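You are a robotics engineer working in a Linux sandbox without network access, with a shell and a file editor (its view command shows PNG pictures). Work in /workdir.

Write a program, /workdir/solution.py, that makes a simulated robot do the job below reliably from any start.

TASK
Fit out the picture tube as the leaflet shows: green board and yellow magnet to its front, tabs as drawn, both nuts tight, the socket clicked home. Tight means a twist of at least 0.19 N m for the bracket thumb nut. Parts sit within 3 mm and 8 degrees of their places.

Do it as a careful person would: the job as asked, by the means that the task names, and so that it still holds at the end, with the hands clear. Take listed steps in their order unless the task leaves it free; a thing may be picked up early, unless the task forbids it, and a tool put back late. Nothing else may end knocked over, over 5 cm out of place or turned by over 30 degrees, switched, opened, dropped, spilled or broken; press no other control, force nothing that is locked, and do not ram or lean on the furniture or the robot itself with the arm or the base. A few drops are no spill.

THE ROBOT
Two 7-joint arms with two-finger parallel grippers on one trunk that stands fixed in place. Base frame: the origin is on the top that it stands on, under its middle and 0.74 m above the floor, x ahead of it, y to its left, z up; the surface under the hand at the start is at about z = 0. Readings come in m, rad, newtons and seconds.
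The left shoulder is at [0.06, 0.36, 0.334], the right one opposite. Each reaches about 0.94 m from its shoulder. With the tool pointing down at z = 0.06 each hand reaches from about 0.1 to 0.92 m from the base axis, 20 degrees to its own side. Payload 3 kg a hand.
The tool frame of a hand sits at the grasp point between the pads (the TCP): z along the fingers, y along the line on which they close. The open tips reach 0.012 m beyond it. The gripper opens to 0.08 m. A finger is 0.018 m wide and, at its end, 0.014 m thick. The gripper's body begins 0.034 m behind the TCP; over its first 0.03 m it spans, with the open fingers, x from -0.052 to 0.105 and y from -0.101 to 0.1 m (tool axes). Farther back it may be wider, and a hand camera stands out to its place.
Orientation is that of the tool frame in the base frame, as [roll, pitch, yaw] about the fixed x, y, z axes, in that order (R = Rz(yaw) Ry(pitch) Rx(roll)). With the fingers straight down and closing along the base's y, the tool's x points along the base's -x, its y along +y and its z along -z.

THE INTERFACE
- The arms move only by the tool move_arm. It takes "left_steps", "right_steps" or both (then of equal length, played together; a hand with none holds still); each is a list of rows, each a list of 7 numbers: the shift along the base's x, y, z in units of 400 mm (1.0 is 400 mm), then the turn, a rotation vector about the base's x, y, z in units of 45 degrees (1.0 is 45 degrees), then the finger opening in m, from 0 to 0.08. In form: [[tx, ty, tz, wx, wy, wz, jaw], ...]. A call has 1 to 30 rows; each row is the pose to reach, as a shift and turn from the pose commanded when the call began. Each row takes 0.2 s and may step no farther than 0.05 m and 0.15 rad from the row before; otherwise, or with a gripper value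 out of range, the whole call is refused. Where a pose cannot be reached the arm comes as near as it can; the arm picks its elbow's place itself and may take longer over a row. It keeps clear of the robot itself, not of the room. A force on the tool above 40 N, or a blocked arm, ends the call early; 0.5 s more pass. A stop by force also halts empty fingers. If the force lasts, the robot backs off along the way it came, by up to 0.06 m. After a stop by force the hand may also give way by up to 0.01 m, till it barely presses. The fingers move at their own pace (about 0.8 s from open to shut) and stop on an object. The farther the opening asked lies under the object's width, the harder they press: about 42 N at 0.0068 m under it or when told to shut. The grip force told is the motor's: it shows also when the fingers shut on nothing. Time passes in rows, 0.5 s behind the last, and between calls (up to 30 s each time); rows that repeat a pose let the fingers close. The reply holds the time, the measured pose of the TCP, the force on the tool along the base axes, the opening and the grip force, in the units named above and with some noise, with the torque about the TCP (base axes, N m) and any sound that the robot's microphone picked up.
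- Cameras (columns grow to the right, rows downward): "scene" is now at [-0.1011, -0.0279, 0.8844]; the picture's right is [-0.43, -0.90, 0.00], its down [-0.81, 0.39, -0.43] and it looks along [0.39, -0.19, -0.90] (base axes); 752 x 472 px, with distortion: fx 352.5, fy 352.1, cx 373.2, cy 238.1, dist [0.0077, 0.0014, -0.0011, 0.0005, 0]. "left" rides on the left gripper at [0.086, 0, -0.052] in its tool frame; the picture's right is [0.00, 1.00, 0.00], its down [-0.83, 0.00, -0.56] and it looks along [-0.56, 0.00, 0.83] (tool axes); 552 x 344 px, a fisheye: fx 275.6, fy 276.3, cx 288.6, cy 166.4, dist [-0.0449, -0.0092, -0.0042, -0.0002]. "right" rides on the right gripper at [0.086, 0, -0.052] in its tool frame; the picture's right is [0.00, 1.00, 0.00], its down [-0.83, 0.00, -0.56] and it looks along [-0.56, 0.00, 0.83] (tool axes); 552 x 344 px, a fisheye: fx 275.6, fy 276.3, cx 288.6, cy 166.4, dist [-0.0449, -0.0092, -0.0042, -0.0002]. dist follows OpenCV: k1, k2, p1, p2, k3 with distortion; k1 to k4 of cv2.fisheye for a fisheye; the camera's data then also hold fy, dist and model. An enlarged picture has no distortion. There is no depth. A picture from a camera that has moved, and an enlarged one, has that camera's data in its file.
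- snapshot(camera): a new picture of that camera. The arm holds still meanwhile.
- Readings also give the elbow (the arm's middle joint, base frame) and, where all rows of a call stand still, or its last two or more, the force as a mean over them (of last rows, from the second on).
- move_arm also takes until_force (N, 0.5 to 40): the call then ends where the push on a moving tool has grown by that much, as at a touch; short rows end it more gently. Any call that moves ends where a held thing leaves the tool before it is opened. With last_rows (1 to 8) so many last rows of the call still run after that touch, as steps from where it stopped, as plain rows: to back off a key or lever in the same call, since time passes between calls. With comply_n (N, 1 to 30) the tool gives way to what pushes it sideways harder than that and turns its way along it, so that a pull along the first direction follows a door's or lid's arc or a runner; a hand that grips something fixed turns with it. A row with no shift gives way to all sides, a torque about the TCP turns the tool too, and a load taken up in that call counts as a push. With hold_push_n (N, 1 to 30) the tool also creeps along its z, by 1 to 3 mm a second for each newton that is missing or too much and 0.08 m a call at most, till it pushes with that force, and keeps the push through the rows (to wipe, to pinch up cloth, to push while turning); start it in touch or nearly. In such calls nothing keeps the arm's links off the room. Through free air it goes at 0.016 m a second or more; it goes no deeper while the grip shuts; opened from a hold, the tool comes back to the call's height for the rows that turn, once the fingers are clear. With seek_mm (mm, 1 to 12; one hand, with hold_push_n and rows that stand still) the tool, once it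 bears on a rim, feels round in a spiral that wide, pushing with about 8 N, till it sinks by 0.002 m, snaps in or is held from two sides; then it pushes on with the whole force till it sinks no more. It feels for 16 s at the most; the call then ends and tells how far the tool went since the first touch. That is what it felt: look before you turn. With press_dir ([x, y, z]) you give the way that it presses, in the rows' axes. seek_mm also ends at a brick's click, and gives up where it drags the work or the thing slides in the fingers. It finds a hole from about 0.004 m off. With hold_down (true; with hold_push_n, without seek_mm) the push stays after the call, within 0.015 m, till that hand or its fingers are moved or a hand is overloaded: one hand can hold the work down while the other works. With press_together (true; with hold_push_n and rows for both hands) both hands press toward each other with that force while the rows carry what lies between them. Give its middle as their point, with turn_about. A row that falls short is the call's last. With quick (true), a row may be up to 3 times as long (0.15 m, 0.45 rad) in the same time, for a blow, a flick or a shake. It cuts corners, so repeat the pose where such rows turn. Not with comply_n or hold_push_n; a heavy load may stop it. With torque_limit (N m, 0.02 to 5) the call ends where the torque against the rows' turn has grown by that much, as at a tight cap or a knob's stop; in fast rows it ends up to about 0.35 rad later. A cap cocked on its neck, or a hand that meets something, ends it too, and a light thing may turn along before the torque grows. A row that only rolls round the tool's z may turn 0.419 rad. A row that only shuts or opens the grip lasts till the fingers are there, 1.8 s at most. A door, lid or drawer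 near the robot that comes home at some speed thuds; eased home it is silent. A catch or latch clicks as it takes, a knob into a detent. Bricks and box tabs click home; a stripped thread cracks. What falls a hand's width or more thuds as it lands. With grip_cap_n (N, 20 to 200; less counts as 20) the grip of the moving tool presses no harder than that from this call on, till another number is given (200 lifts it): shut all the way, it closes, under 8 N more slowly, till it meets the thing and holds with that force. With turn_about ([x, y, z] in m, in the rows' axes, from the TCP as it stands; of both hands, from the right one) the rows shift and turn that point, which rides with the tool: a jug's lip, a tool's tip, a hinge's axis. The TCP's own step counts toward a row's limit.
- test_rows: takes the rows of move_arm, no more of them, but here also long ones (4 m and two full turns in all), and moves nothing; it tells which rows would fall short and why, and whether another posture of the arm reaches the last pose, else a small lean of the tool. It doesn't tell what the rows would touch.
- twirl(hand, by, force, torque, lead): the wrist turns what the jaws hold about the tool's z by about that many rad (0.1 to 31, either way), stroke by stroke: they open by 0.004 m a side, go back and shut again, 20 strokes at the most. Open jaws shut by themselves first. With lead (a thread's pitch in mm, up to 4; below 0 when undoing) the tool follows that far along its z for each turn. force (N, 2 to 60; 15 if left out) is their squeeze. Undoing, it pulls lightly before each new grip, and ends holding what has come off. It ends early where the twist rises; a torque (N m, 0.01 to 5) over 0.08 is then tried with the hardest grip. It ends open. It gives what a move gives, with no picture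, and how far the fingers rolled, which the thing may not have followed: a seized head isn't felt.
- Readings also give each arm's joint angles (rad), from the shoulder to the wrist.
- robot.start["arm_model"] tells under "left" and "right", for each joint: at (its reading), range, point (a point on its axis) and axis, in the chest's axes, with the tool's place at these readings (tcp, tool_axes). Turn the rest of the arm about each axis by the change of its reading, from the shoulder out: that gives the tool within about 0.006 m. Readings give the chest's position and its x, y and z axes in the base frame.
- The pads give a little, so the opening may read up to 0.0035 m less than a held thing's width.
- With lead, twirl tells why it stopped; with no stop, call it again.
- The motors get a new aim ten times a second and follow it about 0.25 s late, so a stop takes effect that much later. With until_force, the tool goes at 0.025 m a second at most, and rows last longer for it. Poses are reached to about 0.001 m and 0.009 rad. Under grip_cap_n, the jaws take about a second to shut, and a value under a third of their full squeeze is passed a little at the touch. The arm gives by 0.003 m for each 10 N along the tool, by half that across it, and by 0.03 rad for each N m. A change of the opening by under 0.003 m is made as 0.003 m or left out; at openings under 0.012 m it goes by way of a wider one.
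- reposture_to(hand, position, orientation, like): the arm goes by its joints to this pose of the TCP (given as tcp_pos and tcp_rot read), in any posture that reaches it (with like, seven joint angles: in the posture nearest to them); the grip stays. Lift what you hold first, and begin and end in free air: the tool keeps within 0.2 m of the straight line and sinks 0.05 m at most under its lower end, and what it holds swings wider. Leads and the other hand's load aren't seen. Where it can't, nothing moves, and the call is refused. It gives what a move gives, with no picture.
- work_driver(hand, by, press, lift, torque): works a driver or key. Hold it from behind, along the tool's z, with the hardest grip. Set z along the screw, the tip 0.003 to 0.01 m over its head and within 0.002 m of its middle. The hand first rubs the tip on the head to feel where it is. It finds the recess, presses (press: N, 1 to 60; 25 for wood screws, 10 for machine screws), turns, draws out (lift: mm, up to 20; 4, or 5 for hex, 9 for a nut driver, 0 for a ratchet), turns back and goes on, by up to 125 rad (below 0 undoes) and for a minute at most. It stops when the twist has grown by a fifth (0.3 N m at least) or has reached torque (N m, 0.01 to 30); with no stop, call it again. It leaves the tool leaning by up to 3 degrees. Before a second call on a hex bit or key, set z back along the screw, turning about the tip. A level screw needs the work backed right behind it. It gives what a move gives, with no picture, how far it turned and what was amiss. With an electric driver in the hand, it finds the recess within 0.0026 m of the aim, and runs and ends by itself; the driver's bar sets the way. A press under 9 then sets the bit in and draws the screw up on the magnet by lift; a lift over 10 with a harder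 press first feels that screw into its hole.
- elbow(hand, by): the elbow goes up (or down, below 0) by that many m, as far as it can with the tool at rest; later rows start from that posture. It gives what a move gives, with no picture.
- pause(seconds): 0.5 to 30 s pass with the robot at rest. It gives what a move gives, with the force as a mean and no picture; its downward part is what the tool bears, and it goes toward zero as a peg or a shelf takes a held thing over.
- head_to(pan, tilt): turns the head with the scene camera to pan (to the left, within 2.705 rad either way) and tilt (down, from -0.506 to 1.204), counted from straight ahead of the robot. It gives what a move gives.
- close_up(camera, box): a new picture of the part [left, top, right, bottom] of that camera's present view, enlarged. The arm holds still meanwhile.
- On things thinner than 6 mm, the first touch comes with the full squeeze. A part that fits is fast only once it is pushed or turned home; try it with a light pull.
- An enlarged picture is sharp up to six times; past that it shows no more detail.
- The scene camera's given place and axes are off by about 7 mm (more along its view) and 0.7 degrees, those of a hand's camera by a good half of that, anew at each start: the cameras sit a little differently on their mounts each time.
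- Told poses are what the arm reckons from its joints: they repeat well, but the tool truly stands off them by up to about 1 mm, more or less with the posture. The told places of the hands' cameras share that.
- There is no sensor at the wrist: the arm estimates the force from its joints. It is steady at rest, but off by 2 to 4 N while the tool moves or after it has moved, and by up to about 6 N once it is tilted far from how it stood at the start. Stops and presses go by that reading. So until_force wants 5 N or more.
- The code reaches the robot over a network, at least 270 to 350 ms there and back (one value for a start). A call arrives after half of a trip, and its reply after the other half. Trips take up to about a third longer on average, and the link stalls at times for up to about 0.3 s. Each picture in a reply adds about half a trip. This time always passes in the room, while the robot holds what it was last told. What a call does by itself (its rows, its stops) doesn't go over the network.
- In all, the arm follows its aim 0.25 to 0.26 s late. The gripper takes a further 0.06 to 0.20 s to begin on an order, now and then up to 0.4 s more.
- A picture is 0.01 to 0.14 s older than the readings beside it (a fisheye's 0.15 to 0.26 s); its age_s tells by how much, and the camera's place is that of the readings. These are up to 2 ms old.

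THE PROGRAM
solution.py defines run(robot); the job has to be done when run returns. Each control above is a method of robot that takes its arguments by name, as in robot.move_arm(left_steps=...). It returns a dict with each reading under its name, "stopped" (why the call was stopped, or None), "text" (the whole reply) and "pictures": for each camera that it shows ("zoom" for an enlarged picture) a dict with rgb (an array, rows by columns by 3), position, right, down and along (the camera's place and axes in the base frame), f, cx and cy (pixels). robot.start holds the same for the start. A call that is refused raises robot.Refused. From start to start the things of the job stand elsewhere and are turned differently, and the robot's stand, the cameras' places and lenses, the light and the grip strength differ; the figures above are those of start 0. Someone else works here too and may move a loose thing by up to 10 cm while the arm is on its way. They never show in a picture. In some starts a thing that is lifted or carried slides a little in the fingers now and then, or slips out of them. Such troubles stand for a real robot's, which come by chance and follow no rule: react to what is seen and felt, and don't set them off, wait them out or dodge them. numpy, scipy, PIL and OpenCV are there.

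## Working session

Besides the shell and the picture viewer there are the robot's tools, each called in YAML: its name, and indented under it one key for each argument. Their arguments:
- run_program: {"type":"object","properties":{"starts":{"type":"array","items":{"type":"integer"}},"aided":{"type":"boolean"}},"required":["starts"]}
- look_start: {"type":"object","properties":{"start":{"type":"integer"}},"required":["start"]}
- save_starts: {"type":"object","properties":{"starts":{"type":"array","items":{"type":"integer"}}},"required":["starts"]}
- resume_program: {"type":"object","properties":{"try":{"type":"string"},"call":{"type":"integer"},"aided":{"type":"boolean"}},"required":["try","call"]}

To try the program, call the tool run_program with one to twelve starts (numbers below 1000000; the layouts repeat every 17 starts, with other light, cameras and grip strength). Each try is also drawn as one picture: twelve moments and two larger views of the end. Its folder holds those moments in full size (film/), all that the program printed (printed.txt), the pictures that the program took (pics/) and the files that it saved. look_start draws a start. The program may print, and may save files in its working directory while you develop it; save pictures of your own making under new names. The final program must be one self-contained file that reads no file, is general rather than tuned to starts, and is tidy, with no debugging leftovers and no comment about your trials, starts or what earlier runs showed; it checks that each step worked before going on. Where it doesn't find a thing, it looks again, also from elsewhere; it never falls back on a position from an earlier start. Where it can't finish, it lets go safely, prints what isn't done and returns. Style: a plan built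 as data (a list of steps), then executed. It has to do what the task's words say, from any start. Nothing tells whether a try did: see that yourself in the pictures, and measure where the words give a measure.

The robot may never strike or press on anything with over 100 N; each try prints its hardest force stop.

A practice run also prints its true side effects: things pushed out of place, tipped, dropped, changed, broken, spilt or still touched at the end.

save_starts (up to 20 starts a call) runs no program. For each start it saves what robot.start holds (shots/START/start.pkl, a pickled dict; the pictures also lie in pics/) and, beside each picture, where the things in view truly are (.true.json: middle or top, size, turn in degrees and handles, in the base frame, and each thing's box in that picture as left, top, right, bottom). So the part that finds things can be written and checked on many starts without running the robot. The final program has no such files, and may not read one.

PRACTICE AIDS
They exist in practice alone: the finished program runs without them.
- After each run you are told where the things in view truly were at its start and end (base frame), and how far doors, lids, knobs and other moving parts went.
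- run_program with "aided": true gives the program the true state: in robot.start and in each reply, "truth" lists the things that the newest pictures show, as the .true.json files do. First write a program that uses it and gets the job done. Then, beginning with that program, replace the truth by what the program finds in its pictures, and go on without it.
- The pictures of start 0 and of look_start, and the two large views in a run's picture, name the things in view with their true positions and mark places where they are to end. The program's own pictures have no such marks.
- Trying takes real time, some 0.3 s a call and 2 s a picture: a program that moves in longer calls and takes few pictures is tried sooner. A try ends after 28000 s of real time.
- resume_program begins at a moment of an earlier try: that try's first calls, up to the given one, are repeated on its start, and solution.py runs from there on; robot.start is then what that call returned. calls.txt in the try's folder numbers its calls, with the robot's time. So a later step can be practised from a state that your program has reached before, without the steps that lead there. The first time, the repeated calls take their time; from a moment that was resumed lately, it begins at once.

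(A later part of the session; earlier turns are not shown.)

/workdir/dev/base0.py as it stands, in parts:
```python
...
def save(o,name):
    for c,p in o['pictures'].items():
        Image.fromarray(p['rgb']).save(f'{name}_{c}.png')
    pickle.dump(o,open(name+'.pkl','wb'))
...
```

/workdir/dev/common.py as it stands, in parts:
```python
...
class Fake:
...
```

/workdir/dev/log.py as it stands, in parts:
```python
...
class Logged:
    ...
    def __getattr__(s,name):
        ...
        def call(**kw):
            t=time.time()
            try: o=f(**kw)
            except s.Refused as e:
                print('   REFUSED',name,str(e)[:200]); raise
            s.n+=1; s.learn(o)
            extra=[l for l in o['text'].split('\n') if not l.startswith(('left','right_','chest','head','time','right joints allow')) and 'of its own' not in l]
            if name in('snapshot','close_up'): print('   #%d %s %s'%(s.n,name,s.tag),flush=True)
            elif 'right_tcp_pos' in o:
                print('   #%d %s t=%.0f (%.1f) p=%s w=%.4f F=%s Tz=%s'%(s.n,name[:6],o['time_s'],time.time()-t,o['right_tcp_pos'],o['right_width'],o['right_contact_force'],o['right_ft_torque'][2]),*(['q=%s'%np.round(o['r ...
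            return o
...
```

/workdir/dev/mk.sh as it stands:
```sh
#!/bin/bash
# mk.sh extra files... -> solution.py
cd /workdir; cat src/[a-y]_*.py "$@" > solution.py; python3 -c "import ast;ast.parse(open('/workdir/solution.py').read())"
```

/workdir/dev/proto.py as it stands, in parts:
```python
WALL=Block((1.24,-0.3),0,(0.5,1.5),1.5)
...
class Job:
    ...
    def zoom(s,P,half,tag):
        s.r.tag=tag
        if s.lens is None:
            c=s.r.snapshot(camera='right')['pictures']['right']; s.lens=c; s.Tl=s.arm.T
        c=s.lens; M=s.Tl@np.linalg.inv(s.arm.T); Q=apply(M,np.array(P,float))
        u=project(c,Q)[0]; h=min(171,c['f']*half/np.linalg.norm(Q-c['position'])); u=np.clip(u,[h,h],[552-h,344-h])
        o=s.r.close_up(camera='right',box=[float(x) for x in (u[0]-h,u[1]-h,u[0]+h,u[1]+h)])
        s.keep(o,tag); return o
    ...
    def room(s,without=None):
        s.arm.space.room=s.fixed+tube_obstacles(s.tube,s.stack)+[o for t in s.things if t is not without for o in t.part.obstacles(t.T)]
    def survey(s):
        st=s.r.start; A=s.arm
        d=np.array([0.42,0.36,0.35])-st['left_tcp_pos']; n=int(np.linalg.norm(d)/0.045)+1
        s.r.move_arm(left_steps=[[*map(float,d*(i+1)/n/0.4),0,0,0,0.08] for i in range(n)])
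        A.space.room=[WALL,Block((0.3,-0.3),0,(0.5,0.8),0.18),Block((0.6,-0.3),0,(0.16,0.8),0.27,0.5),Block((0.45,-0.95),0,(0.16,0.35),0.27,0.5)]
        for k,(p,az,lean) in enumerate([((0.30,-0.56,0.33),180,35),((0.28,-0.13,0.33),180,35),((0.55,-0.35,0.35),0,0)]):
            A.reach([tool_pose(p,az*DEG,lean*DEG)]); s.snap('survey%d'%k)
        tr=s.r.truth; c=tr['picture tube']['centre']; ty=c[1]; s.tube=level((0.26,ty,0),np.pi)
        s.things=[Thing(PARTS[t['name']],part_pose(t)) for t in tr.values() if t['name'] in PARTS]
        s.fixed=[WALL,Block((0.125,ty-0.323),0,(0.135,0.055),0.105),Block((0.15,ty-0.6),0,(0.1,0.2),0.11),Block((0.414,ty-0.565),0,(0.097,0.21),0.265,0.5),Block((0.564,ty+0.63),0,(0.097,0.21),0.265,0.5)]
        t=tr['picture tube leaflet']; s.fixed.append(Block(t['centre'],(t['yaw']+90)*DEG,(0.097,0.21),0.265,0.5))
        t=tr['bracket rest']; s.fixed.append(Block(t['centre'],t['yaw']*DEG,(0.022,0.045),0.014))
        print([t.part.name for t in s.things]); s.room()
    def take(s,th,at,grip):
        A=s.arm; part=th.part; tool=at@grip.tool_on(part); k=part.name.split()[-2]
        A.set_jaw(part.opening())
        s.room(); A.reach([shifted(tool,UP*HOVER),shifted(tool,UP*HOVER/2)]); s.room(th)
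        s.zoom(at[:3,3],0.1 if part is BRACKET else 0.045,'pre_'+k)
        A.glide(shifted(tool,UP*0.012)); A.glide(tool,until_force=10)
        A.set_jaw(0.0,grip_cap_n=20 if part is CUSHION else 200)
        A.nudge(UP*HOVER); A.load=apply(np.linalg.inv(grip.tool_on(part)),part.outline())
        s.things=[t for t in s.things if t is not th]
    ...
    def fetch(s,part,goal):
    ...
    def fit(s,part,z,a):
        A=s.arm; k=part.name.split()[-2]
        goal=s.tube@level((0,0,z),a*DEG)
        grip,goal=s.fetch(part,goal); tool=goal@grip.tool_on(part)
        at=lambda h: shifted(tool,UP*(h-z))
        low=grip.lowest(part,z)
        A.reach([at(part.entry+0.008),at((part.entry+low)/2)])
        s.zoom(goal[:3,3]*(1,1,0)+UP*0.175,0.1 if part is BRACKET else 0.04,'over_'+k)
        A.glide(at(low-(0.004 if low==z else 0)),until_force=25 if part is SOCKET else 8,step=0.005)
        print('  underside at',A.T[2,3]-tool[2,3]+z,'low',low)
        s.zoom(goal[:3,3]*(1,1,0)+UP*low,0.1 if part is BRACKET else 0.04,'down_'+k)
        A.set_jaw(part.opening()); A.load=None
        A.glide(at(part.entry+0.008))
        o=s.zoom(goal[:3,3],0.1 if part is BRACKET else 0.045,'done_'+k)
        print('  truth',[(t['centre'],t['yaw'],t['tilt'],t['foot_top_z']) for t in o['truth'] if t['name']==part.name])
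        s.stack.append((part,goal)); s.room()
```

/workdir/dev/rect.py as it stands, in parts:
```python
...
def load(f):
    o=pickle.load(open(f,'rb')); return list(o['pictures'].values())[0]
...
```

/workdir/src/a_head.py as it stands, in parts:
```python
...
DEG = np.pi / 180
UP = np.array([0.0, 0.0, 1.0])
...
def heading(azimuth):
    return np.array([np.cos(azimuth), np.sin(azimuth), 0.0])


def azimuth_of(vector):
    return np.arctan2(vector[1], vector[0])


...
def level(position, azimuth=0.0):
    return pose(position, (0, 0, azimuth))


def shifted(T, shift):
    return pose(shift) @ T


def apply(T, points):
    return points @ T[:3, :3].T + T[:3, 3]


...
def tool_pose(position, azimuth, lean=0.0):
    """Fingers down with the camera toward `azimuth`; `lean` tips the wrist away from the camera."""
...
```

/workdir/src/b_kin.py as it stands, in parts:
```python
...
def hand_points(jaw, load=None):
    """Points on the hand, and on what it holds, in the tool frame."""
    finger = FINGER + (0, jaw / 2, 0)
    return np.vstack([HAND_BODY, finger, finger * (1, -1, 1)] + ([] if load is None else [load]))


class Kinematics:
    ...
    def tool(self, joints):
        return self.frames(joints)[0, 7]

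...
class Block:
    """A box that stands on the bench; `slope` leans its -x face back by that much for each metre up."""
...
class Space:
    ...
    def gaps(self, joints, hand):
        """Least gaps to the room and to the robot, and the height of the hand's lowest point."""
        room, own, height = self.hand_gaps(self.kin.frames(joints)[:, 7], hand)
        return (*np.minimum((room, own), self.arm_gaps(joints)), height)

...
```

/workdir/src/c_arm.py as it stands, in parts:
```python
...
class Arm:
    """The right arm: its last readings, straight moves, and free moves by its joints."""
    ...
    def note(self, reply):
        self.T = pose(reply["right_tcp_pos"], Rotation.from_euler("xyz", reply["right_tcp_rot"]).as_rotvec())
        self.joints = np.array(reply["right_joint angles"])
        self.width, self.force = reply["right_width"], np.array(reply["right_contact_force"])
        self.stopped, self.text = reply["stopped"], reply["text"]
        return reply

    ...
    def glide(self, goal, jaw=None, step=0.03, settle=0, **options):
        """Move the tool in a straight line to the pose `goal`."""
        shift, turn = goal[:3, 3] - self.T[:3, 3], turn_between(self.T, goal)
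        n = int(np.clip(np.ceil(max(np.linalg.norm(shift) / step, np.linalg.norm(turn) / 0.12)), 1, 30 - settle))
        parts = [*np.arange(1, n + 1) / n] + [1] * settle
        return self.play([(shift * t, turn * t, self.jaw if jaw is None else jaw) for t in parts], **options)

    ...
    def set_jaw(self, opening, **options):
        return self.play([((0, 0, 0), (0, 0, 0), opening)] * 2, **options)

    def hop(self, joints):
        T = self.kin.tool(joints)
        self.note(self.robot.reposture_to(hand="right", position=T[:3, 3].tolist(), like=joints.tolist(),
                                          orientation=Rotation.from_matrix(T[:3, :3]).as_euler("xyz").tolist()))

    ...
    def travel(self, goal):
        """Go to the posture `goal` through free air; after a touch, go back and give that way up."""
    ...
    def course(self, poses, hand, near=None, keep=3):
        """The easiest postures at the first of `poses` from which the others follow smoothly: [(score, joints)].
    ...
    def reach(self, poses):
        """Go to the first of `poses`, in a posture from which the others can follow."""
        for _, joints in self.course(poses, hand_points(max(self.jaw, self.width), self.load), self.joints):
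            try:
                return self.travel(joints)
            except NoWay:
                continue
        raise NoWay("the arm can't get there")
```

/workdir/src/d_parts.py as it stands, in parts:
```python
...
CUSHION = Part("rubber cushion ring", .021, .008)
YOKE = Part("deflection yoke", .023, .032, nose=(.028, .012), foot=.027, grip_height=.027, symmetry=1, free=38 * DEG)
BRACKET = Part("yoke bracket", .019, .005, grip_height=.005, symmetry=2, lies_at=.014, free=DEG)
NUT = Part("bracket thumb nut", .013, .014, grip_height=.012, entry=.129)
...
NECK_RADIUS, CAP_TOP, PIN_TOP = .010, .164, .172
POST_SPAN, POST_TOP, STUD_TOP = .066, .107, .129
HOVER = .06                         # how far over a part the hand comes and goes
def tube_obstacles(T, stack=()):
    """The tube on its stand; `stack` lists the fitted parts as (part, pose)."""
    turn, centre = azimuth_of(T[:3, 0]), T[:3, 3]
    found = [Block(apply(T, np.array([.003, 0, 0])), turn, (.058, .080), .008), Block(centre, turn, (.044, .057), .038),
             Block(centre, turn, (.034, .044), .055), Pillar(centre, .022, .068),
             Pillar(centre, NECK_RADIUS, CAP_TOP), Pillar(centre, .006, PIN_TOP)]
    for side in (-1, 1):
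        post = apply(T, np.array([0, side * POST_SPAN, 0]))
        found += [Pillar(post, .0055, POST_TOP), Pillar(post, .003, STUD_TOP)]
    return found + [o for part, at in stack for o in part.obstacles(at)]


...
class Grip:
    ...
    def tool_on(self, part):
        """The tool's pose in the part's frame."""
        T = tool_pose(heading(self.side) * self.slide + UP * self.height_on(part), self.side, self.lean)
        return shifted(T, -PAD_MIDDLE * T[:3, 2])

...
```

```bash
cd /workdir; cut -c1-200 runs/011_start15/printed.txt | sed -n 8,48p; cat > dev/vm.py <<'E'
import sys,pickle,glob,numpy as np
from PIL import Image, ImageDraw
def vm(files,cols=4,size=400,out='/workdir/pics/a.png'):
    n=len(files); rows=(n+cols-1)//cols
    W=Image.new('RGB',(size*min(cols,n),size*rows))
    for i,f in enumerate(files):
        im=Image.fromarray(pickle.load(open(f,'rb'))['pic']['rgb']) if f.endswith('pkl') else Image.open(f).convert('RGB')
        k=size/max(im.size); im=im.resize((int(im.size[0]*k),int(im.size[1]*k)),Image.LANCZOS)
        ImageDraw.Draw(im).text((3,3),f.split('/')[-1][:-4],fill=(255,255,0))
        W.paste(im,((i%cols)*size,(i//cols)*size))
    W.save(out)
if __name__=='__main__': vm(sys.argv[3:],int(sys.argv[1]),int(sys.argv[2]))
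E
python3 dev/vm.py 4 420 $(ls runs/011_start15/v*.pkl | grep -v survey | tail -9 | head -8)
```

```text
['rubber cushion ring', 'deflection yoke', 'yoke bracket', 'red centring ring', 'blue centring ring', 'focus magnet', 'ion trap', 'bracket thumb nut', 'bracket thumb nut', 'neck socket']
rubber cushion ring direct 0.2179587187017205 Grip(side=0, lean=0.6981317007977318, slide=0.0) 0.2179587187017205
   #8 move_a t=17 (1.2) p=[0.5501, -0.3499, 0.3498] w=0.0580 F=[1.2, 1.7, 2.0] Tz=0.01 
   #9 repost t=20 (1.9) p=[0.4426, -0.2066, 0.2328] w=0.0580 F=[0.3, 0.9, 1.3] Tz=0.08 q=[1.4, -0.2, -0.96, 2.44, -0.33, 1.12, -1.46] 
   #10 repost t=22 (1.7) p=[0.2951, -0.2282, 0.0762] w=0.0580 F=[3.7, 0.0, 0.1] Tz=-0.4 q=[1.47, 0.24, -0.79, 2.68, -0.04, 0.97, -0.27] 
   #11 close_up pre_cushion
   #12 move_a t=24 (1.1) p=[0.2953, -0.2285, 0.0278] w=0.0580 F=[1.0, -0.5, -0.1] Tz=-0.17 
   #13 move_a t=25 (0.8) p=[0.2949, -0.2286, 0.0156] w=0.0580 F=[2.9, -1.7, -2.0] Tz=-0.43 
   #14 move_a t=28 (1.9) p=[0.2951, -0.2286, 0.0162] w=0.0365 F=[3.0, -0.2, 2.0] Tz=-0.19 
   #15 move_a t=29 (2.1) p=[0.2951, -0.2287, 0.076] w=0.0357 F=[1.3, 0.4, 0.9] Tz=-0.08 
   #16 repost t=30 (2.0) p=[0.3279, -0.3552, 0.1108] w=0.0357 F=[2.7, -0.6, -1.9] Tz=-0.36 q=[1.38, 0.59, -1.15, 2.51, 0.27, 1.36, -0.22] 
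   #17 repost t=32 (2.3) p=[0.3589, -0.3922, 0.2079] w=0.0357 F=[1.2, 0.5, -1.7] Tz=0.03 q=[1.45, 1.06, -1.62, 2.39, 0.61, 1.82, -0.35] 
   #18 repost t=34 (2.1) p=[0.2609, -0.4517, 0.1962] w=0.0357 F=[2.8, 1.2, -0.5] Tz=0.18 q=[1.31, 1.22, -1.78, 2.7, 0.79, 1.88, -0.71] 
   #19 close_up over_cushion
   #20 move_a t=36 (2.3) p=[0.2616, -0.4503, 0.1797] w=0.0405 F=[0.6, 0.7, -2.0] Tz=0.0 stopped in row 5 (right hand): the force on the tool changed by as much as was asked; the commanded pose now lie
  underside at 0.16372237819539343 low 0.11905503960651971
   #21 close_up down_cushion
   #22 move_a t=38 (1.6) p=[0.2613, -0.4511, 0.1794] w=0.0580 F=[2.3, 0.0, -2.1] Tz=0.11 
   #23 move_a t=39 (0.8) p=[0.2614, -0.4517, 0.1969] w=0.0580 F=[0.6, -0.9, -1.5] Tz=-0.01 
   #24 close_up done_cushion
  truth [([0.259, -0.45, 0.162], -42.0, 29, [0.144, 0.18])]
deflection yoke direct 0.2024111681711189 Grip(side=np.float64(0.3625442372645078), lean=0.6981317007977318, slide=0.0) 0.21863002495974265
   #25 move_a t=41 (1.1) p=[0.2615, -0.4516, 0.1965] w=0.0619 F=[0.9, -1.1, -1.5] Tz=-0.02 
   #26 repost t=42 (1.1) p=[0.344, -0.4421, 0.1786] w=0.0619 F=[1.3, -1.4, -2.0] Tz=-0.25 q=[1.63, 0.91, -1.65, 2.62, 0.48, 1.33, -0.63] 
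   #27 repost t=44 (1.2) p=[0.2682, -0.3045, 0.0894] w=0.0619 F=[2.6, -1.3, -0.7] Tz=-0.14 q=[1.89, 0.51, -1.42, 2.79, 0.52, 1.12, -0.48] 
   #28 close_up pre_deflection
   #29 move_a t=46 (1.0) p=[0.2684, -0.3063, 0.0414] w=0.0619 F=[1.7, 0.2, 0.5] Tz=-0.14 
   #30 move_a t=47 (0.9) p=[0.269, -0.3057, 0.0291] w=0.0619 F=[2.5, -0.7, -0.8] Tz=-0.2 
   #31 move_a t=49 (2.0) p=[0.2689, -0.3056, 0.0291] w=0.0450 F=[2.1, -0.7, -0.8] Tz=-0.2 
   #32 move_a t=50 (1.6) p=[0.268, -0.3054, 0.0885] w=0.0450 F=[3.4, -1.8, -3.7] Tz=-0.32 
   REFUSED reposture_to it found no way there; nothing moved
   #33 repost t=53 (2.6) p=[0.3045, -0.3318, 0.1538] w=0.0450 F=[4.3, -1.2, -3.3] Tz=-0.4 q=[1.11, 0.04, -0.98, 2.61, 0.0, 1.39, -0.39] 
   #34 repost t=56 (2.7) p=[0.3529, -0.5038, 0.3103] w=0.0450 F=[3.1, -2.0, -2.0] Tz=-0.23 q=[0.55, -0.41, -0.74, 2.42, -0.49, 1.69, -0.31] 
   #35 repost t=58 (2.8) p=[0.2619, -0.4483, 0.2095] w=0.0450 F=[1.6, -0.2, -0.2] Tz=-0.12 q=[0.55, -0.55, -0.73, 2.82, -0.56, 1.51, -0.08] 
   #36 close_up over_deflection
   #37 move_a t=61 (3.0) p=[0.2612, -0.4487, 0.1784] w=0.0443 F=[2.3, 0.9, -5.2] Tz=-0.15 stopped in row 8 (right hand): the force on the tool changed by as much as was asked; the commanded pose now l
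  underside at 0.14910186667064307 low 0.10573452808176936
   #38 close_up down_deflection
   #39 move_a t=63 (1.9) p=[0.262, -0.4494, 0.1795] w=0.0623 F=[3.3, -0.2, -3.0] Tz=-0.17 
   #40 move_a t=64 (1.4) p=[0.2616, -0.4503, 0.2096] w=0.0623 F=[2.0, -1.6, -1.1] Tz=-0.26 
   #41 close_up done_deflection
```

View /workdir/pics/a.png

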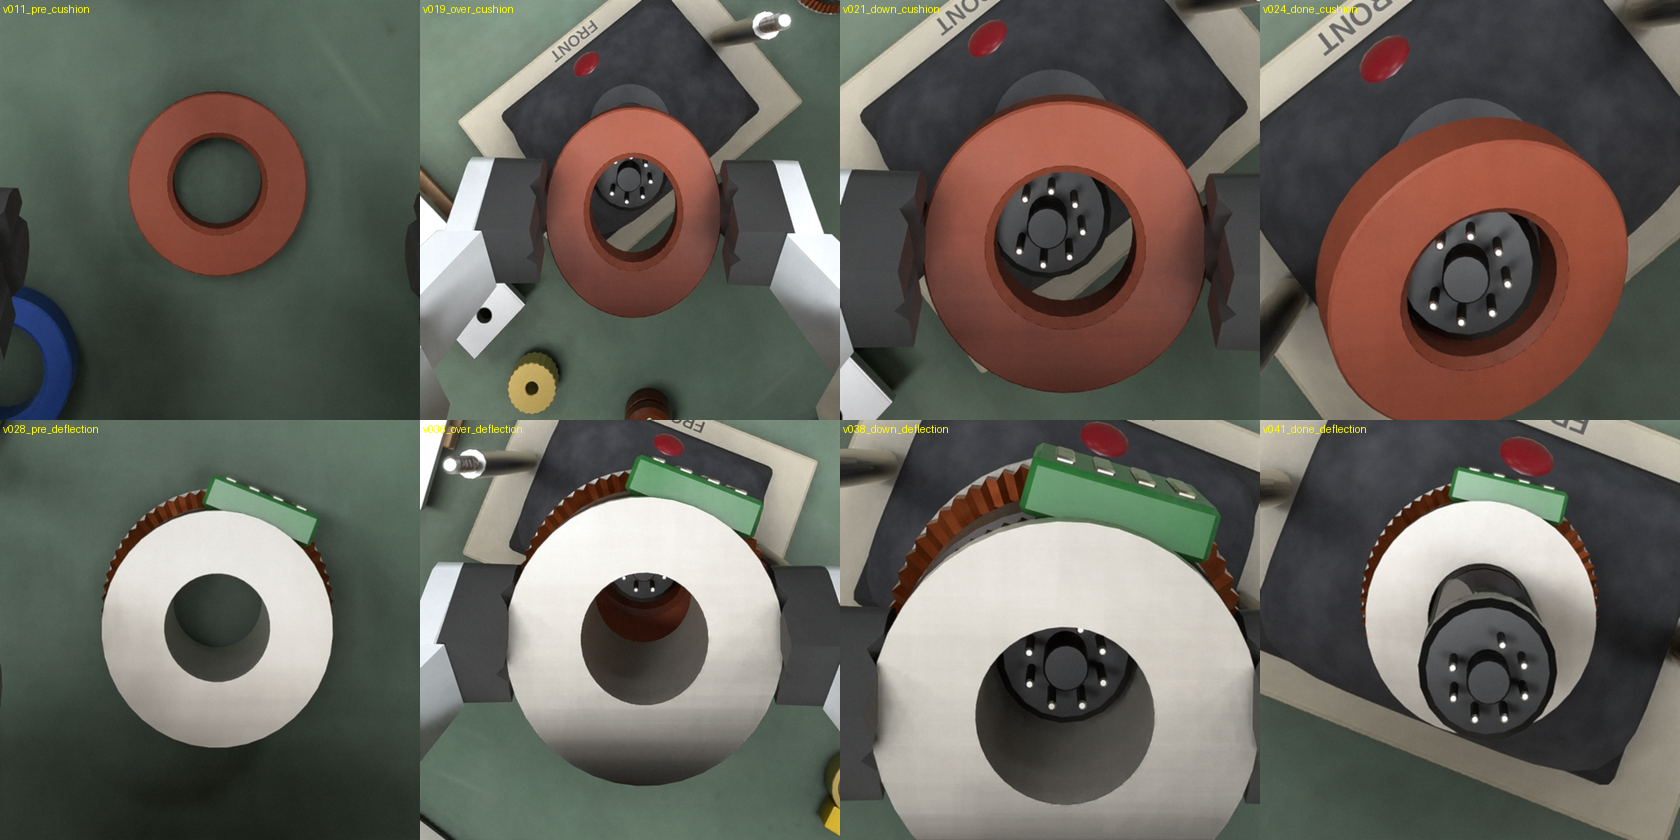

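```bash
cd /workdir; python3 - <<'E'
s=open('src/c_arm.py').read()
s=s.replace("self.course(poses, hand_points(max(self.jaw, self.width), self.load), self.joints)","self.course(poses, hand_points(max(self.jaw, self.width)), self.joints)")
open('src/c_arm.py','w').write(s)
s=open('src/d_parts.py').read()
s=s.replace("Block(apply(T, np.array([.003, 0, 0])), turn, (.058, .080), .008)","Block(centre, turn, (.058, .080), .008)").replace("POST_SPAN, POST_TOP, STUD_TOP = .066, .107, .129","POST_SPAN, POST_TOP, STUD_TOP = .066, .108, .130")
open('src/d_parts.py','w').write(s)
s=open('dev/proto.py').read()
s=s.replace("s.tube=level((0.26,ty,0),np.pi)","s.tube=level((0.257,ty,0),np.pi)")
s=s.replace("A.set_jaw(0.0,grip_cap_n=20 if part is CUSHION else 200)","A.set_jaw(0.0405 if part is CUSHION else 0)")
s=s.replace('''        A.reach([at(part.entry+0.008),at((part.entry+low)/2)])
''','''        back=-heading(azimuth_of(tool[:3,0]))*(0.0 if part is BRACKET else part.radius+0.018)+(heading(azimuth_of(tool[:3,1]))*0.035 if part is BRACKET else 0)
        A.reach([shifted(at(part.entry+0.008),back),at(part.entry+0.008),at((part.entry+low)/2)])
        s.zoom(goal[:3,3]*(1,1,0)+UP*0.175+back/2,0.1 if part is BRACKET else 0.055,'beside_'+k)
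        A.glide(at(part.entry+0.008))
''')
s+='''
    def nut(s,side,z):
        A=s.arm; part=NUT; p=apply(s.tube,np.array([0,side*POST_SPAN,z])); goal=level(p,azimuth_of(p-s.tube[:3,3]))
        grip,goal=s.fetch(part,goal); tool=goal@grip.tool_on(part); at=lambda h: shifted(tool,UP*(h-z))
        A.reach([at(part.entry+0.005),at(z+0.008)])
        s.zoom(p*(1,1,0)+UP*0.13,0.04,'over_nut')
        A.glide(at(z),until_force=6,step=0.003); print('  underside at',A.T[2,3]-tool[2,3]+z)
        s.zoom(p*(1,1,0)+UP*0.13,0.04,'down_nut')
        A.load=None
        return at
'''
open('dev/proto.py','w').write(s)
E
cat > dev/r1.py <<'E'
def run(robot):
    J=Job(Logged(robot)); J.survey(); A=J.arm
    J.fit(CUSHION,.068,0); J.fit(YOKE,.076,0); J.fit(BRACKET,.108,90)
    at=J.nut(1,.113)
    print(robot.test_rows(right_steps=[[0,0,0,0,0,a,0.034] for a in (0.5,1,1.5,2,-0.5,-1,-1.5,-2)])['text'])
    for k in range(2):
        o=A.note(J.r.twirl(hand='right',by=1.5,lead=1.0,torque=0.25)); print(o['text'])
        o=J.zoom(A.T[:3,3],0.04,'tw'); print([(t['centre'],t['yaw'],t['tilt'],t['foot_top_z']) for t in o['truth'] if t['name']==NUT.name])
E
dev/mk.sh dev/log.py dev/proto.py dev/r1.py
```

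```text
(no output)
```

run_program:
  starts: [15]
  aided: true

```text
start 15: the program crashed; ended at 130 s after 84 calls; force stops 0; side effects: pt nut0 is still touched; picture: runs/012_start15/film.png
truly, at the start (base frame, m): rubber cushion ring middle [0.294, -0.23, 0.004], turned 54.0 degrees; deflection yoke middle [0.266, -0.306, 0.016], turned -91.0 degrees; yoke bracket middle [0.224, -0.584, 0.017], turned 7.0 degrees; red centring ring middle [0.306, -0.137, 0.004], turned -54.0 degrees; blue centring ring middle [0.366, -0.227, 0.004], turned 73.0 degrees; focus magnet middle [0.166, -0.137, 0.007], turned -115.0 degrees; ion trap middle [0.353, -0.296, 0.005], turned 81.0 degrees; bracket thumb nut middle [0.336, -0.581, 0.007], turned -172.0 degrees; bracket thumb nut middle [0.174, -0.661, 0.007], turned -92.0 degrees; neck socket middle [0.391, -0.546, 0.009], turned -86.0 degrees; picture tube leaflet middle [0.568, -0.399, 0.133], turned -103.0 degrees; picture tube middle [0.257, -0.45, 0.086], turned -90.0 degrees; bracket rest middle [0.224, -0.584, 0.007], turned -83.0 degrees; turret leaflet middle [0.564, 0.18, 0.133], turned -90.0 degrees; tall glass tube middle [0.229, -0.748, 0.053], turned -90.0 degrees; detent star middle [0.32, -0.04, 0.006], turned -90.0 degrees
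truly, at the end (base frame, m): rubber cushion ring middle [0.257, -0.45, 0.072], turned 20.0 degrees; deflection yoke middle [0.257, -0.45, 0.092], turned -89.0 degrees; yoke bracket middle [0.257, -0.45, 0.111], turned 90.0 degrees; red centring ring middle [0.306, -0.137, 0.004], turned -54.0 degrees; blue centring ring middle [0.366, -0.227, 0.004], turned 73.0 degrees; focus magnet middle [0.166, -0.137, 0.007], turned -115.0 degrees; ion trap middle [0.353, -0.296, 0.005], turned 81.0 degrees; bracket thumb nut middle [0.508, -0.672, 0.322], turned -113.0 degrees; neck socket middle [0.391, -0.546, 0.009], turned -86.0 degrees; green channel strip middle [0.324, 0.34, 0.039], turned -90.0 degrees; brown channel strip middle [0.324, 0.3, 0.039], turned -90.0 degrees; white channel strip middle [0.274, 0.34, 0.039], turned -90.0 degrees; red channel strip middle [0.274, 0.3, 0.039], turned -90.0 degrees; turret leaflet middle [0.564, 0.18, 0.133], turned -90.0 degrees; teal channel strip middle [0.224, 0.34, 0.039], turned -90.0 degrees; strip block middle [0.272, 0.36, 0.015], turned -90.0 degrees
irect 0.03918571388434204 Grip(side=0, lean=0, slide=0.0) 0.03918571388434204
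   #64 move_a t=103 (0.9) p=[0.257, -0.5118, 0.1875] w=0.0416 F=[0.7, 1.8, -0.5] Tz=0.22 
   #65 repost t=105 (0.9) p=[0.2923, -0.5471, 0.1624] w=0.0416 F=[0.9, 1.0, 1.2] Tz=0.06 q=[0.6, -1.46, -1.48, 2.69, -1.09, 1.62, 1.46] 
   #66 repost t=106 (1.8) p=[0.3357, -0.5812, 0.0744] w=0.0416 F=[0.6, 1.8, 0.3] Tz=0.1 q=[0.7, -1.33, -1.74, 2.72, -1.62, 1.28, 1.7] 
   #67 close_up pre_thumb
   #68 move_a t=108 (0.9) p=[0.3368, -0.5809, 0.0276] w=0.0416 F=[1.1, 1.6, 1.4] Tz=0.06 
   #69 move_a t=109 (0.8) p=[0.3356, -0.5807, 0.0151] w=0.0416 F=[0.8, 1.7, 1.8] Tz=0.11 
   #70 move_a t=111 (1.1) p=[0.3353, -0.5811, 0.0152] w=0.0251 F=[3.1, 1.6, 1.8] Tz=0.07 
   #71 move_a t=112 (2.0) p=[0.3349, -0.5807, 0.0747] w=0.0251 F=[2.8, 0.5, -0.3] Tz=-0.01 
   #72 repost t=115 (3.1) p=[0.382, -0.7572, 0.201] w=0.0251 F=[2.0, 1.1, -0.9] Tz=-0.35 q=[0.64, -0.61, -1.68, 2.5, -2.17, 0.4, 1.03] 
   REFUSED reposture_to it found no way there; nothing moved
   REFUSED reposture_to it found no way there; nothing moved
   REFUSED reposture_to it found no way there; nothing moved
   #73 repost t=120 (3.6) p=[0.4414, -0.7488, 0.269] w=0.0251 F=[1.5, 2.4, 0.4] Tz=-0.2 q=[0.62, -0.42, -1.56, 2.5, -0.87, 0.16, 0.96] 
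   #74 repost t=122 (3.4) p=[0.4363, -0.8068, 0.3124] w=0.0251 F=[0.2, 2.3, -0.8] Tz=-0.02 q=[0.61, -0.28, -1.44, 2.48, 0.35, -0.07, 0.94] 
   REFUSED reposture_to it found no way there; nothing moved
   REFUSED reposture_to it found no way there; nothing moved
   REFUSED reposture_to it found no way there; nothing moved
   #75 repost t=128 (4.3) p=[0.5033, -0.6679, 0.327] w=0.0251 F=[-0.4, -0.5, 0.1] Tz=0.05 q=[-0.8, -0.15, 0.03, 2.54, -1.0, -0.08, 0.56] 
   REFUSED reposture_to it found no way there; nothing moved
   REFUSED reposture_to it found no way there; nothing moved
   REFUSED reposture_to it found no way there; nothing moved
Traceback (most recent call last):
  File "solution.py", line 760, in run
    at=J.nut(1,.113)
  File "solution.py", line 751, in nut
    A.reach([at(part.entry+0.005),at(z+0.008)])
    ~~~~~~~^^^^^^^^^^^^^^^^^^^^^^^^^^^^^^^^^^^^
  File "solution.py", line 444, in reach
    raise NoWay("the arm can't get there")
<run_path>.NoWay: the arm can't get there
```

```bash
cd /workdir; grep -n -A1 "underside\|truth" runs/012_start15/printed.txt | cut -c1-150 | grep -v "^--\|close_up"; sed -i "s/print('   REFUSED',name,str(e)\[:200\])/print('   REFUSED',name,str(e)[:200],np.round(kw.get('like',[]),2).tolist())/" dev/log.py
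cat > dev/r2.py <<'E'
def run(robot):
    J=Job(Logged(robot)); A=J.arm
    st=robot.start
    d=np.array([0.42,0.36,0.35])-st['left_tcp_pos']; n=int(np.linalg.norm(d)/0.045)+1
    robot.move_arm(left_steps=[[*map(float,d*(i+1)/n/0.4),0,0,0,0.08] for i in range(n)])
    A.robot=robot; A.set_jaw(0.03); H=hand_points(0.03)
    base=np.array([0,-0.5,0,2.0,0,1.2,0.])
    def go(q):
        try: A.hop(q); return '%.2f'%abs(A.joints-q).max()
        except robot.Refused as e: return 'NO'
    print(go(base))
    # wrist folded: which last-joint angles pass
    for q5 in (0,):
      for q6 in (0.2,-0.2,-0.45,-0.54):
        for q7 in (-3,-2.3,-1.57,-0.8,0,0.8,1.57):
            q=np.array([0,-0.9,0,2.2,q5,q6,q7])
            r=go(q); print(q5,q6,q7,r,'gap',A.space.gaps([q],H)[1],A.joints,A.T[:3,3],flush=True)
E
dev/mk.sh dev/log.py dev/proto.py dev/r2.py; cd dev; python3 - <<'E'
from common import *
A=Arm(Fake(15))
for q6 in (0.2,-0.2,-0.54): print(A.kin.tool(np.array([0,-0.9,0,2.2,0,q6,0]))[:3,2:].T)
E
```

```text
23:  underside at 0.1192223781953934 low 0.11905503960651971
28:  truth [([0.257, -0.45, 0.072], 20.0, 0, [0.068, 0.076])]
29-deflection yoke direct 0.19531529584236954 Grip(side=np.float64(0.35686008795642454), lean=0.6981317007977318, slide=0.0) 0.21542713621602155
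43:  underside at 0.10550186667064307 low 0.10573452808176936
48:  truth [([0.257, -0.45, 0.092], -89.0, 0, [0.076, 0.108])]
49-yoke bracket direct 0.1200503160023071 Grip(side=0, lean=0.7853981633974483, slide=-0.06) 0.23898781944301253
68:  underside at 0.10807867965644036 low 0.108
73:  truth [([0.257, -0.45, 0.111], 90.0, 0, [0.108, 0.113])]
74-bracket thumb nut direct 0.03918571388434204 Grip(side=0, lean=0, slide=0.0) 0.03918571388434204
[[ 0.997 -0.     0.071]
 [ 0.412 -0.36   0.88 ]]
[[ 0.891 -0.     0.454]
 [ 0.356 -0.36   0.95 ]]
[[ 0.689 -0.     0.725]
 [ 0.291 -0.36   0.988]]
```

```bash
cd /workdir; sed -i 's/base=np.array(\[0,-0.5,0,2.0,0,1.2,0.\])/base=np.array([-1.3,-0.4,0,2.2,0,1.2,0.])/; s/q=np.array(\[0,-0.9,0,2.2,q5,q6,q7\])/q=np.array([-1.3,-0.4,0,2.3,q5,q6,q7])/' dev/r2.py; dev/mk.sh dev/log.py dev/proto.py dev/r2.py; cd dev; python3 - <<'E'
from common import *
A=Arm(Fake(15))
for q6 in (1.2,0.2,-0.2,-0.54): print(A.kin.tool(np.array([-1.3,-0.4,0,2.3,0,q6,0]))[:3,2:].T.ravel())
E
```

```text
[ 0.011 -0.04  -0.999  0.178 -0.783  0.408]
[ 0.231 -0.832 -0.505  0.211 -0.905  0.583]
[ 0.265 -0.956 -0.129  0.21  -0.899  0.672]
[ 0.262 -0.942  0.209  0.201 -0.868  0.74 ]
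```

run_program:
  starts: [15]
  aided: true

```text
start 15: the program ran to its end; ended at 82 s after 31 calls; force stops 0; side effects: none; picture: runs/013_start15/film.png
truly, at the start (base frame, m): rubber cushion ring middle [0.294, -0.23, 0.004], turned 54.0 degrees; deflection yoke middle [0.266, -0.306, 0.016], turned -91.0 degrees; yoke bracket middle [0.224, -0.584, 0.017], turned 7.0 degrees; red centring ring middle [0.306, -0.137, 0.004], turned -54.0 degrees; blue centring ring middle [0.366, -0.227, 0.004], turned 73.0 degrees; focus magnet middle [0.166, -0.137, 0.007], turned -115.0 degrees; ion trap middle [0.353, -0.296, 0.005], turned 81.0 degrees; bracket thumb nut middle [0.336, -0.581, 0.007], turned -172.0 degrees; bracket thumb nut middle [0.174, -0.661, 0.007], turned -92.0 degrees; neck socket middle [0.391, -0.546, 0.009], turned -86.0 degrees; picture tube leaflet middle [0.568, -0.399, 0.133], turned -103.0 degrees; picture tube middle [0.257, -0.45, 0.086], turned -90.0 degrees; bracket rest middle [0.224, -0.584, 0.007], turned -83.0 degrees; turret leaflet middle [0.564, 0.18, 0.133], turned -90.0 degrees; tall glass tube middle [0.229, -0.748, 0.053], turned -90.0 degrees; detent star middle [0.32, -0.04, 0.006], turned -90.0 degrees
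truly, at the end (base frame, m): rubber cushion ring middle [0.294, -0.23, 0.004], turned 54.0 degrees; deflection yoke middle [0.266, -0.306, 0.016], turned -91.0 degrees; red centring ring middle [0.306, -0.137, 0.004], turned -54.0 degrees; blue centring ring middle [0.366, -0.227, 0.004], turned 73.0 degrees; focus magnet middle [0.166, -0.137, 0.007], turned -115.0 degrees; ion trap middle [0.353, -0.296, 0.005], turned 81.0 degrees; bracket thumb nut middle [0.336, -0.581, 0.007], turned -172.0 degrees; neck socket middle [0.391, -0.546, 0.009], turned -86.0 degrees; green channel strip middle [0.324, 0.34, 0.039], turned -90.0 degrees; brown channel strip middle [0.324, 0.3, 0.039], turned -90.0 degrees; white channel strip middle [0.274, 0.34, 0.039], turned -90.0 degrees; red channel strip middle [0.274, 0.3, 0.039], turned -90.0 degrees; turret leaflet middle [0.564, 0.18, 0.133], turned -90.0 degrees; teal channel strip middle [0.224, 0.34, 0.039], turned -90.0 degrees; strip block middle [0.272, 0.36, 0.015], turned -90.0 degrees; blue channel strip middle [0.224, 0.3, 0.039], turned -90.0 degrees
.045  2.3    0.054  0.201 -0.037] [ 0.2112 -0.9055  0.5822]
0 0.2 0.8 0.01 gap [0.0413] [-1.293 -0.401 -0.005  2.299 -0.003  0.206  0.801] [ 0.2112 -0.905   0.583 ]
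0 0.2 1.57 0.02 gap [0.04] [-1.318 -0.4    0.019  2.3    0.021  0.201  1.557] [ 0.2112 -0.9052  0.5826]
0 -0.2 -3 0.29 gap [0.0527] [-1.347 -0.396 -0.014  2.29  -0.29  -0.204 -2.724] [ 0.2101 -0.8993  0.6715]
0 -0.2 -2.3 0.02 gap [0.0522] [-1.307 -0.401  0.009  2.299  0.021 -0.194 -2.311] [ 0.2096 -0.8991  0.672 ]
0 -0.2 -1.57 0.34 gap [0.04] [-1.246 -0.396  0.019  2.286  0.34  -0.199 -1.887] [ 0.2101 -0.8995  0.6712]
0 -0.2 -0.8 0.12 gap [0.0403] [-1.306 -0.4    0.03   2.299  0.124 -0.199 -0.901] [ 0.2102 -0.8991  0.6716]
0 -0.2 0 0.50 gap [0.038] [-1.246 -0.393  0.049  2.272  0.497 -0.206 -0.457] [ 0.2103 -0.8989  0.6715]
0 -0.2 0.8 0.46 gap [0.0413] [-1.251 -0.393  0.045  2.272  0.464 -0.192  0.37 ] [ 0.2101 -0.8998  0.6714]
0 -0.2 1.57 0.32 gap [0.04] [-1.279 -0.398  0.044  2.286  0.316 -0.192  1.285] [ 0.21   -0.8991  0.6718]
0 -0.45 -3 0.06 gap [0.0527] [-1.346 -0.401  0.026  2.3   -0.049 -0.449 -2.941] [ 0.2036 -0.8781  0.7237]
0 -0.45 -2.3 0.02 gap [0.0522] [-1.295 -0.4    0.     2.299  0.019 -0.449 -2.318] [ 0.2041 -0.8785  0.7233]
0 -0.45 -1.57 0.00 gap [0.04] [-1.299 -0.4   -0.002  2.3   -0.003 -0.45  -1.566] [ 0.2042 -0.8784  0.7232]
0 -0.45 -0.8 0.02 gap [0.0403] [-1.279 -0.4   -0.012  2.3    0.019 -0.452 -0.819] [ 0.2038 -0.8782  0.7234]
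0 -0.45 0 0.04 gap [0.038] [-1.274 -0.4   -0.01   2.3    0.045 -0.454 -0.042] [ 0.2038 -0.8781  0.7235]
0 -0.45 0.8 0.04 gap [0.0413] [-1.278 -0.4   -0.007  2.3    0.037 -0.452  0.761] [ 0.2041 -0.878   0.7238]
0 -0.45 1.57 0.02 gap [0.04] [-1.292 -0.401 -0.002  2.302  0.017 -0.449  1.552] [ 0.2039 -0.8776  0.723 ]
0 -0.54 -3 0.03 gap [0.0527] [-1.323 -0.401  0.01   2.299 -0.03  -0.538 -2.969] [ 0.2007 -0.868   0.7406]
0 -0.54 -2.3 0.02 gap [0.0522] [-1.283 -0.398 -0.01   2.3    0.009 -0.543 -2.314] [ 0.201  -0.868   0.7404]
0 -0.54 -1.57 0.01 gap [0.04] [-1.309 -0.403  0.005  2.3   -0.007 -0.534 -1.559] [ 0.2011 -0.8676  0.7407]
0 -0.54 -0.8 0.01 gap [0.0403] [-1.292 -0.4   -0.007  2.299  0.002 -0.539 -0.805] [ 0.2008 -0.8681  0.741 ]
0 -0.54 0 0.01 gap [0.038] [-1.297 -0.4   -0.002  2.3    0.007 -0.538 -0.005] [ 0.2011 -0.8679  0.7405]
0 -0.54 0.8 0.05 gap [0.0413] [-1.257 -0.398 -0.023  2.299  0.047 -0.541  0.749] [ 0.2009 -0.8682  0.7408]
0 -0.54 1.57 0.02 gap [0.04] [-1.278 -0.398 -0.016  2.299  0.012 -0.541  1.55 ] [ 0.2009 -0.8682  0.7404]
```

```bash
cd /workdir; sed -n 68,76p runs/012_start15/calls.txt | cut -c1-220; cat >> dev/proto.py <<'E'
def resumed(robot,n,stack):
    """a Job for a resumed try on layout n"""
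    st=pickle.load(open('/workdir/shots/%d/start.pkl'%n,'rb')) if 'arm_model' not in robot.start else robot.start
    robot.start={**st,**robot.start}
    J=Job(Logged(robot)); ty={0:-.4,1:-.25,2:-.45,3:-.4,4:-.25,5:-.35,6:-.4,7:-.35,8:-.35,9:-.35,10:-.4,11:-.35,12:-.35,13:-.45,14:-.35,15:-.45,16:-.35}[n]
    J.tube=level((0.257,ty,0),np.pi)
    J.fixed=[WALL,Block((0.125,ty-0.323),0,(0.135,0.055),0.105),Block((0.15,ty-0.6),0,(0.1,0.2),0.11),Block((0.414,ty-0.565),0,(0.097,0.21),0.265,0.5),Block((0.564,ty+0.63),0,(0.097,0.21),0.265,0.5),Block((0.56,ty+0.05),0,(0.11,0.21),0.265,0.5)]
    J.stack=[(p,J.tube@level((0,0,z),a*DEG)) for p,z,a in stack]; J.room(); J.arm.jaw=J.arm.width
    return J
E
cat > dev/r2.py <<'E'
def run(robot):
    print('arm_model' in robot.start)
    J=resumed(robot,15,[(YOKE,.076,0),(BRACKET,.108,90)]); A=J.arm; A.jaw=0
    H=hand_points(.026)
    for y in (-0.516,):
        p=np.array([0.257,y,0]); 
        for sc,q in A.course([tool_pose(p+UP*z,-np.pi/2) for z in (0.149,0.136)],H,keep=6):
            print(sc,q,A.space.gaps([q],H))
            path=A.space.path(A.joints,q,H); print(np.array(path).round(2))
            try: A.travel(q); print('OK'); return
            except Failed as e: print(e)
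E
dev/mk.sh dev/log.py dev/proto.py dev/r2.py
```

```text
68 108.0 s move_arm
69 109.3 s move_arm
70 110.7 s move_arm
71 112.1 s move_arm
72 114.9 s reposture_to
73 119.8 s reposture_to
74 122.4 s reposture_to
75 128.4 s reposture_to
```

resume_program:
  try: "012_start15"
  call: 71
  aided: true

```text
start 15: the program ran to its end; ended at 124 s after 5 calls; force stops 0; side effects: pt nut0 is still touched; picture: runs/014_start15/film.png
truly, at the start (base frame, m): rubber cushion ring middle [0.294, -0.23, 0.004], turned 54.0 degrees; deflection yoke middle [0.266, -0.306, 0.016], turned -91.0 degrees; yoke bracket middle [0.224, -0.584, 0.017], turned 7.0 degrees; red centring ring middle [0.306, -0.137, 0.004], turned -54.0 degrees; blue centring ring middle [0.366, -0.227, 0.004], turned 73.0 degrees; focus magnet middle [0.166, -0.137, 0.007], turned -115.0 degrees; ion trap middle [0.353, -0.296, 0.005], turned 81.0 degrees; bracket thumb nut middle [0.336, -0.581, 0.007], turned -172.0 degrees; bracket thumb nut middle [0.174, -0.661, 0.007], turned -92.0 degrees; neck socket middle [0.391, -0.546, 0.009], turned -86.0 degrees; picture tube leaflet middle [0.568, -0.399, 0.133], turned -103.0 degrees; picture tube middle [0.257, -0.45, 0.086], turned -90.0 degrees; bracket rest middle [0.224, -0.584, 0.007], turned -83.0 degrees; turret leaflet middle [0.564, 0.18, 0.133], turned -90.0 degrees; tall glass tube middle [0.229, -0.748, 0.053], turned -90.0 degrees; detent star middle [0.32, -0.04, 0.006], turned -90.0 degrees
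truly, at the end (base frame, m): rubber cushion ring middle [0.257, -0.45, 0.072], turned 20.0 degrees; deflection yoke middle [0.257, -0.45, 0.092], turned -89.0 degrees; yoke bracket middle [0.257, -0.45, 0.111], turned 90.0 degrees; red centring ring middle [0.306, -0.137, 0.004], turned -54.0 degrees; blue centring ring middle [0.366, -0.227, 0.004], turned 73.0 degrees; focus magnet middle [0.166, -0.137, 0.007], turned -115.0 degrees; ion trap middle [0.353, -0.296, 0.005], turned 81.0 degrees; bracket thumb nut middle [0.257, -0.515, 0.141], turned 0.0 degrees; bracket thumb nut middle [0.174, -0.661, 0.007], turned -92.0 degrees; neck socket middle [0.391, -0.546, 0.009], turned -86.0 degrees; picture tube middle [0.257, -0.45, 0.086], turned -90.0 degrees; bracket rest middle [0.224, -0.584, 0.007], turned -83.0 degrees; yellow coil can middle [0.177, -0.748, 0.037], turned -90.0 degrees; tube shield middle [0.125, -0.748, 0.043], turned -90.0 degrees; black metal tube middle [0.229, -0.798, 0.036], turned -90.0 degrees; red metal tube middle [0.177, -0.798, 0.036], turned -90.0 degrees
True
0.04945675440678363 [-2.2162 -0.1646  1.4355  2.6564 -2.8152 -0.531   0.5043] (array([0.01]), array([0.0357]), array([0.138]))
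[[ 0.71 -1.31 -1.74  2.72 -1.62  1.27  1.7 ]
 [-1.38 -0.28  0.6   2.72 -1.17  0.29  0.34]
 [-1.83 -0.41  1.04  2.62 -2.6  -0.3   0.71]
 [-2.22 -0.16  1.44  2.66 -2.82 -0.53  0.5 ]]
   #1 repost t=115 (4.1) p=[0.3014, -0.7187, 0.2953] w=0.0251 F=[1.7, 1.5, -0.9] Tz=-0.34 q=[-0.02, -0.83, -0.99, 2.76, -1.48, 0.74, 0.57] 
   #2 repost t=118 (4.0) p=[0.3305, -0.6896, 0.2718] w=0.0251 F=[0.0, 0.9, 0.2] Tz=-0.05 q=[-0.68, -0.43, -0.29, 2.81, -1.39, 0.3, -0.53] 
   REFUSED reposture_to it found no way there; nothing moved [-2.01, -0.41, 0.91, 2.58, -2.28, -0.1, 0.38]
   #3 repost t=121 (4.0) p=[0.4112, -0.648, 0.2961] w=0.0251 F=[1.7, 1.5, -0.4] Tz=-0.22 q=[-1.33, -0.38, 0.48, 2.62, -1.98, -0.06, -0.02] 
   #4 repost t=124 (3.9) p=[0.2568, -0.5156, 0.1492] w=0.0251 F=[1.9, 1.1, 1.9] Tz=0.04 q=[-2.21, -0.2, 1.41, 2.66, -2.76, -0.54, 0.44] 
OK
```

```bash
cd /workdir; tail -2 runs/014_start15/calls.txt; cat > dev/r2.py <<'E'
def run(robot):
    J=resumed(robot,15,[(YOKE,.076,0),(BRACKET,.108,90)]); A=J.arm; A.jaw=0
    def see(tag):
        o=J.zoom(A.T[:3,3],0.04,tag); print([(t['centre'],t['yaw'],t['tilt'],t['foot_top_z']) for t in o['truth'] if t['name']==NUT.name],A.joints)
    see('over')
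    A.glide(tool_pose((0.257,-0.516,0.128),-np.pi/2),until_force=6,step=0.003); see('down')
    print(robot.test_rows(right_steps=[[0,0,0,0,0,a,0.034] for a in (0.5,1,1.5,2,-0.5,-1,-1.5,-2)])['text'])
    for k in range(2):
        o=A.note(J.r.twirl(hand='right',by=1.5*(1+k*3),lead=1.0,torque=0.25)); print(o['text'][-400:]); see('tw')
E
dev/mk.sh dev/log.py dev/proto.py dev/r2.py
```

```text
74 121.3 s reposture_to
75 123.8 s reposture_to
```

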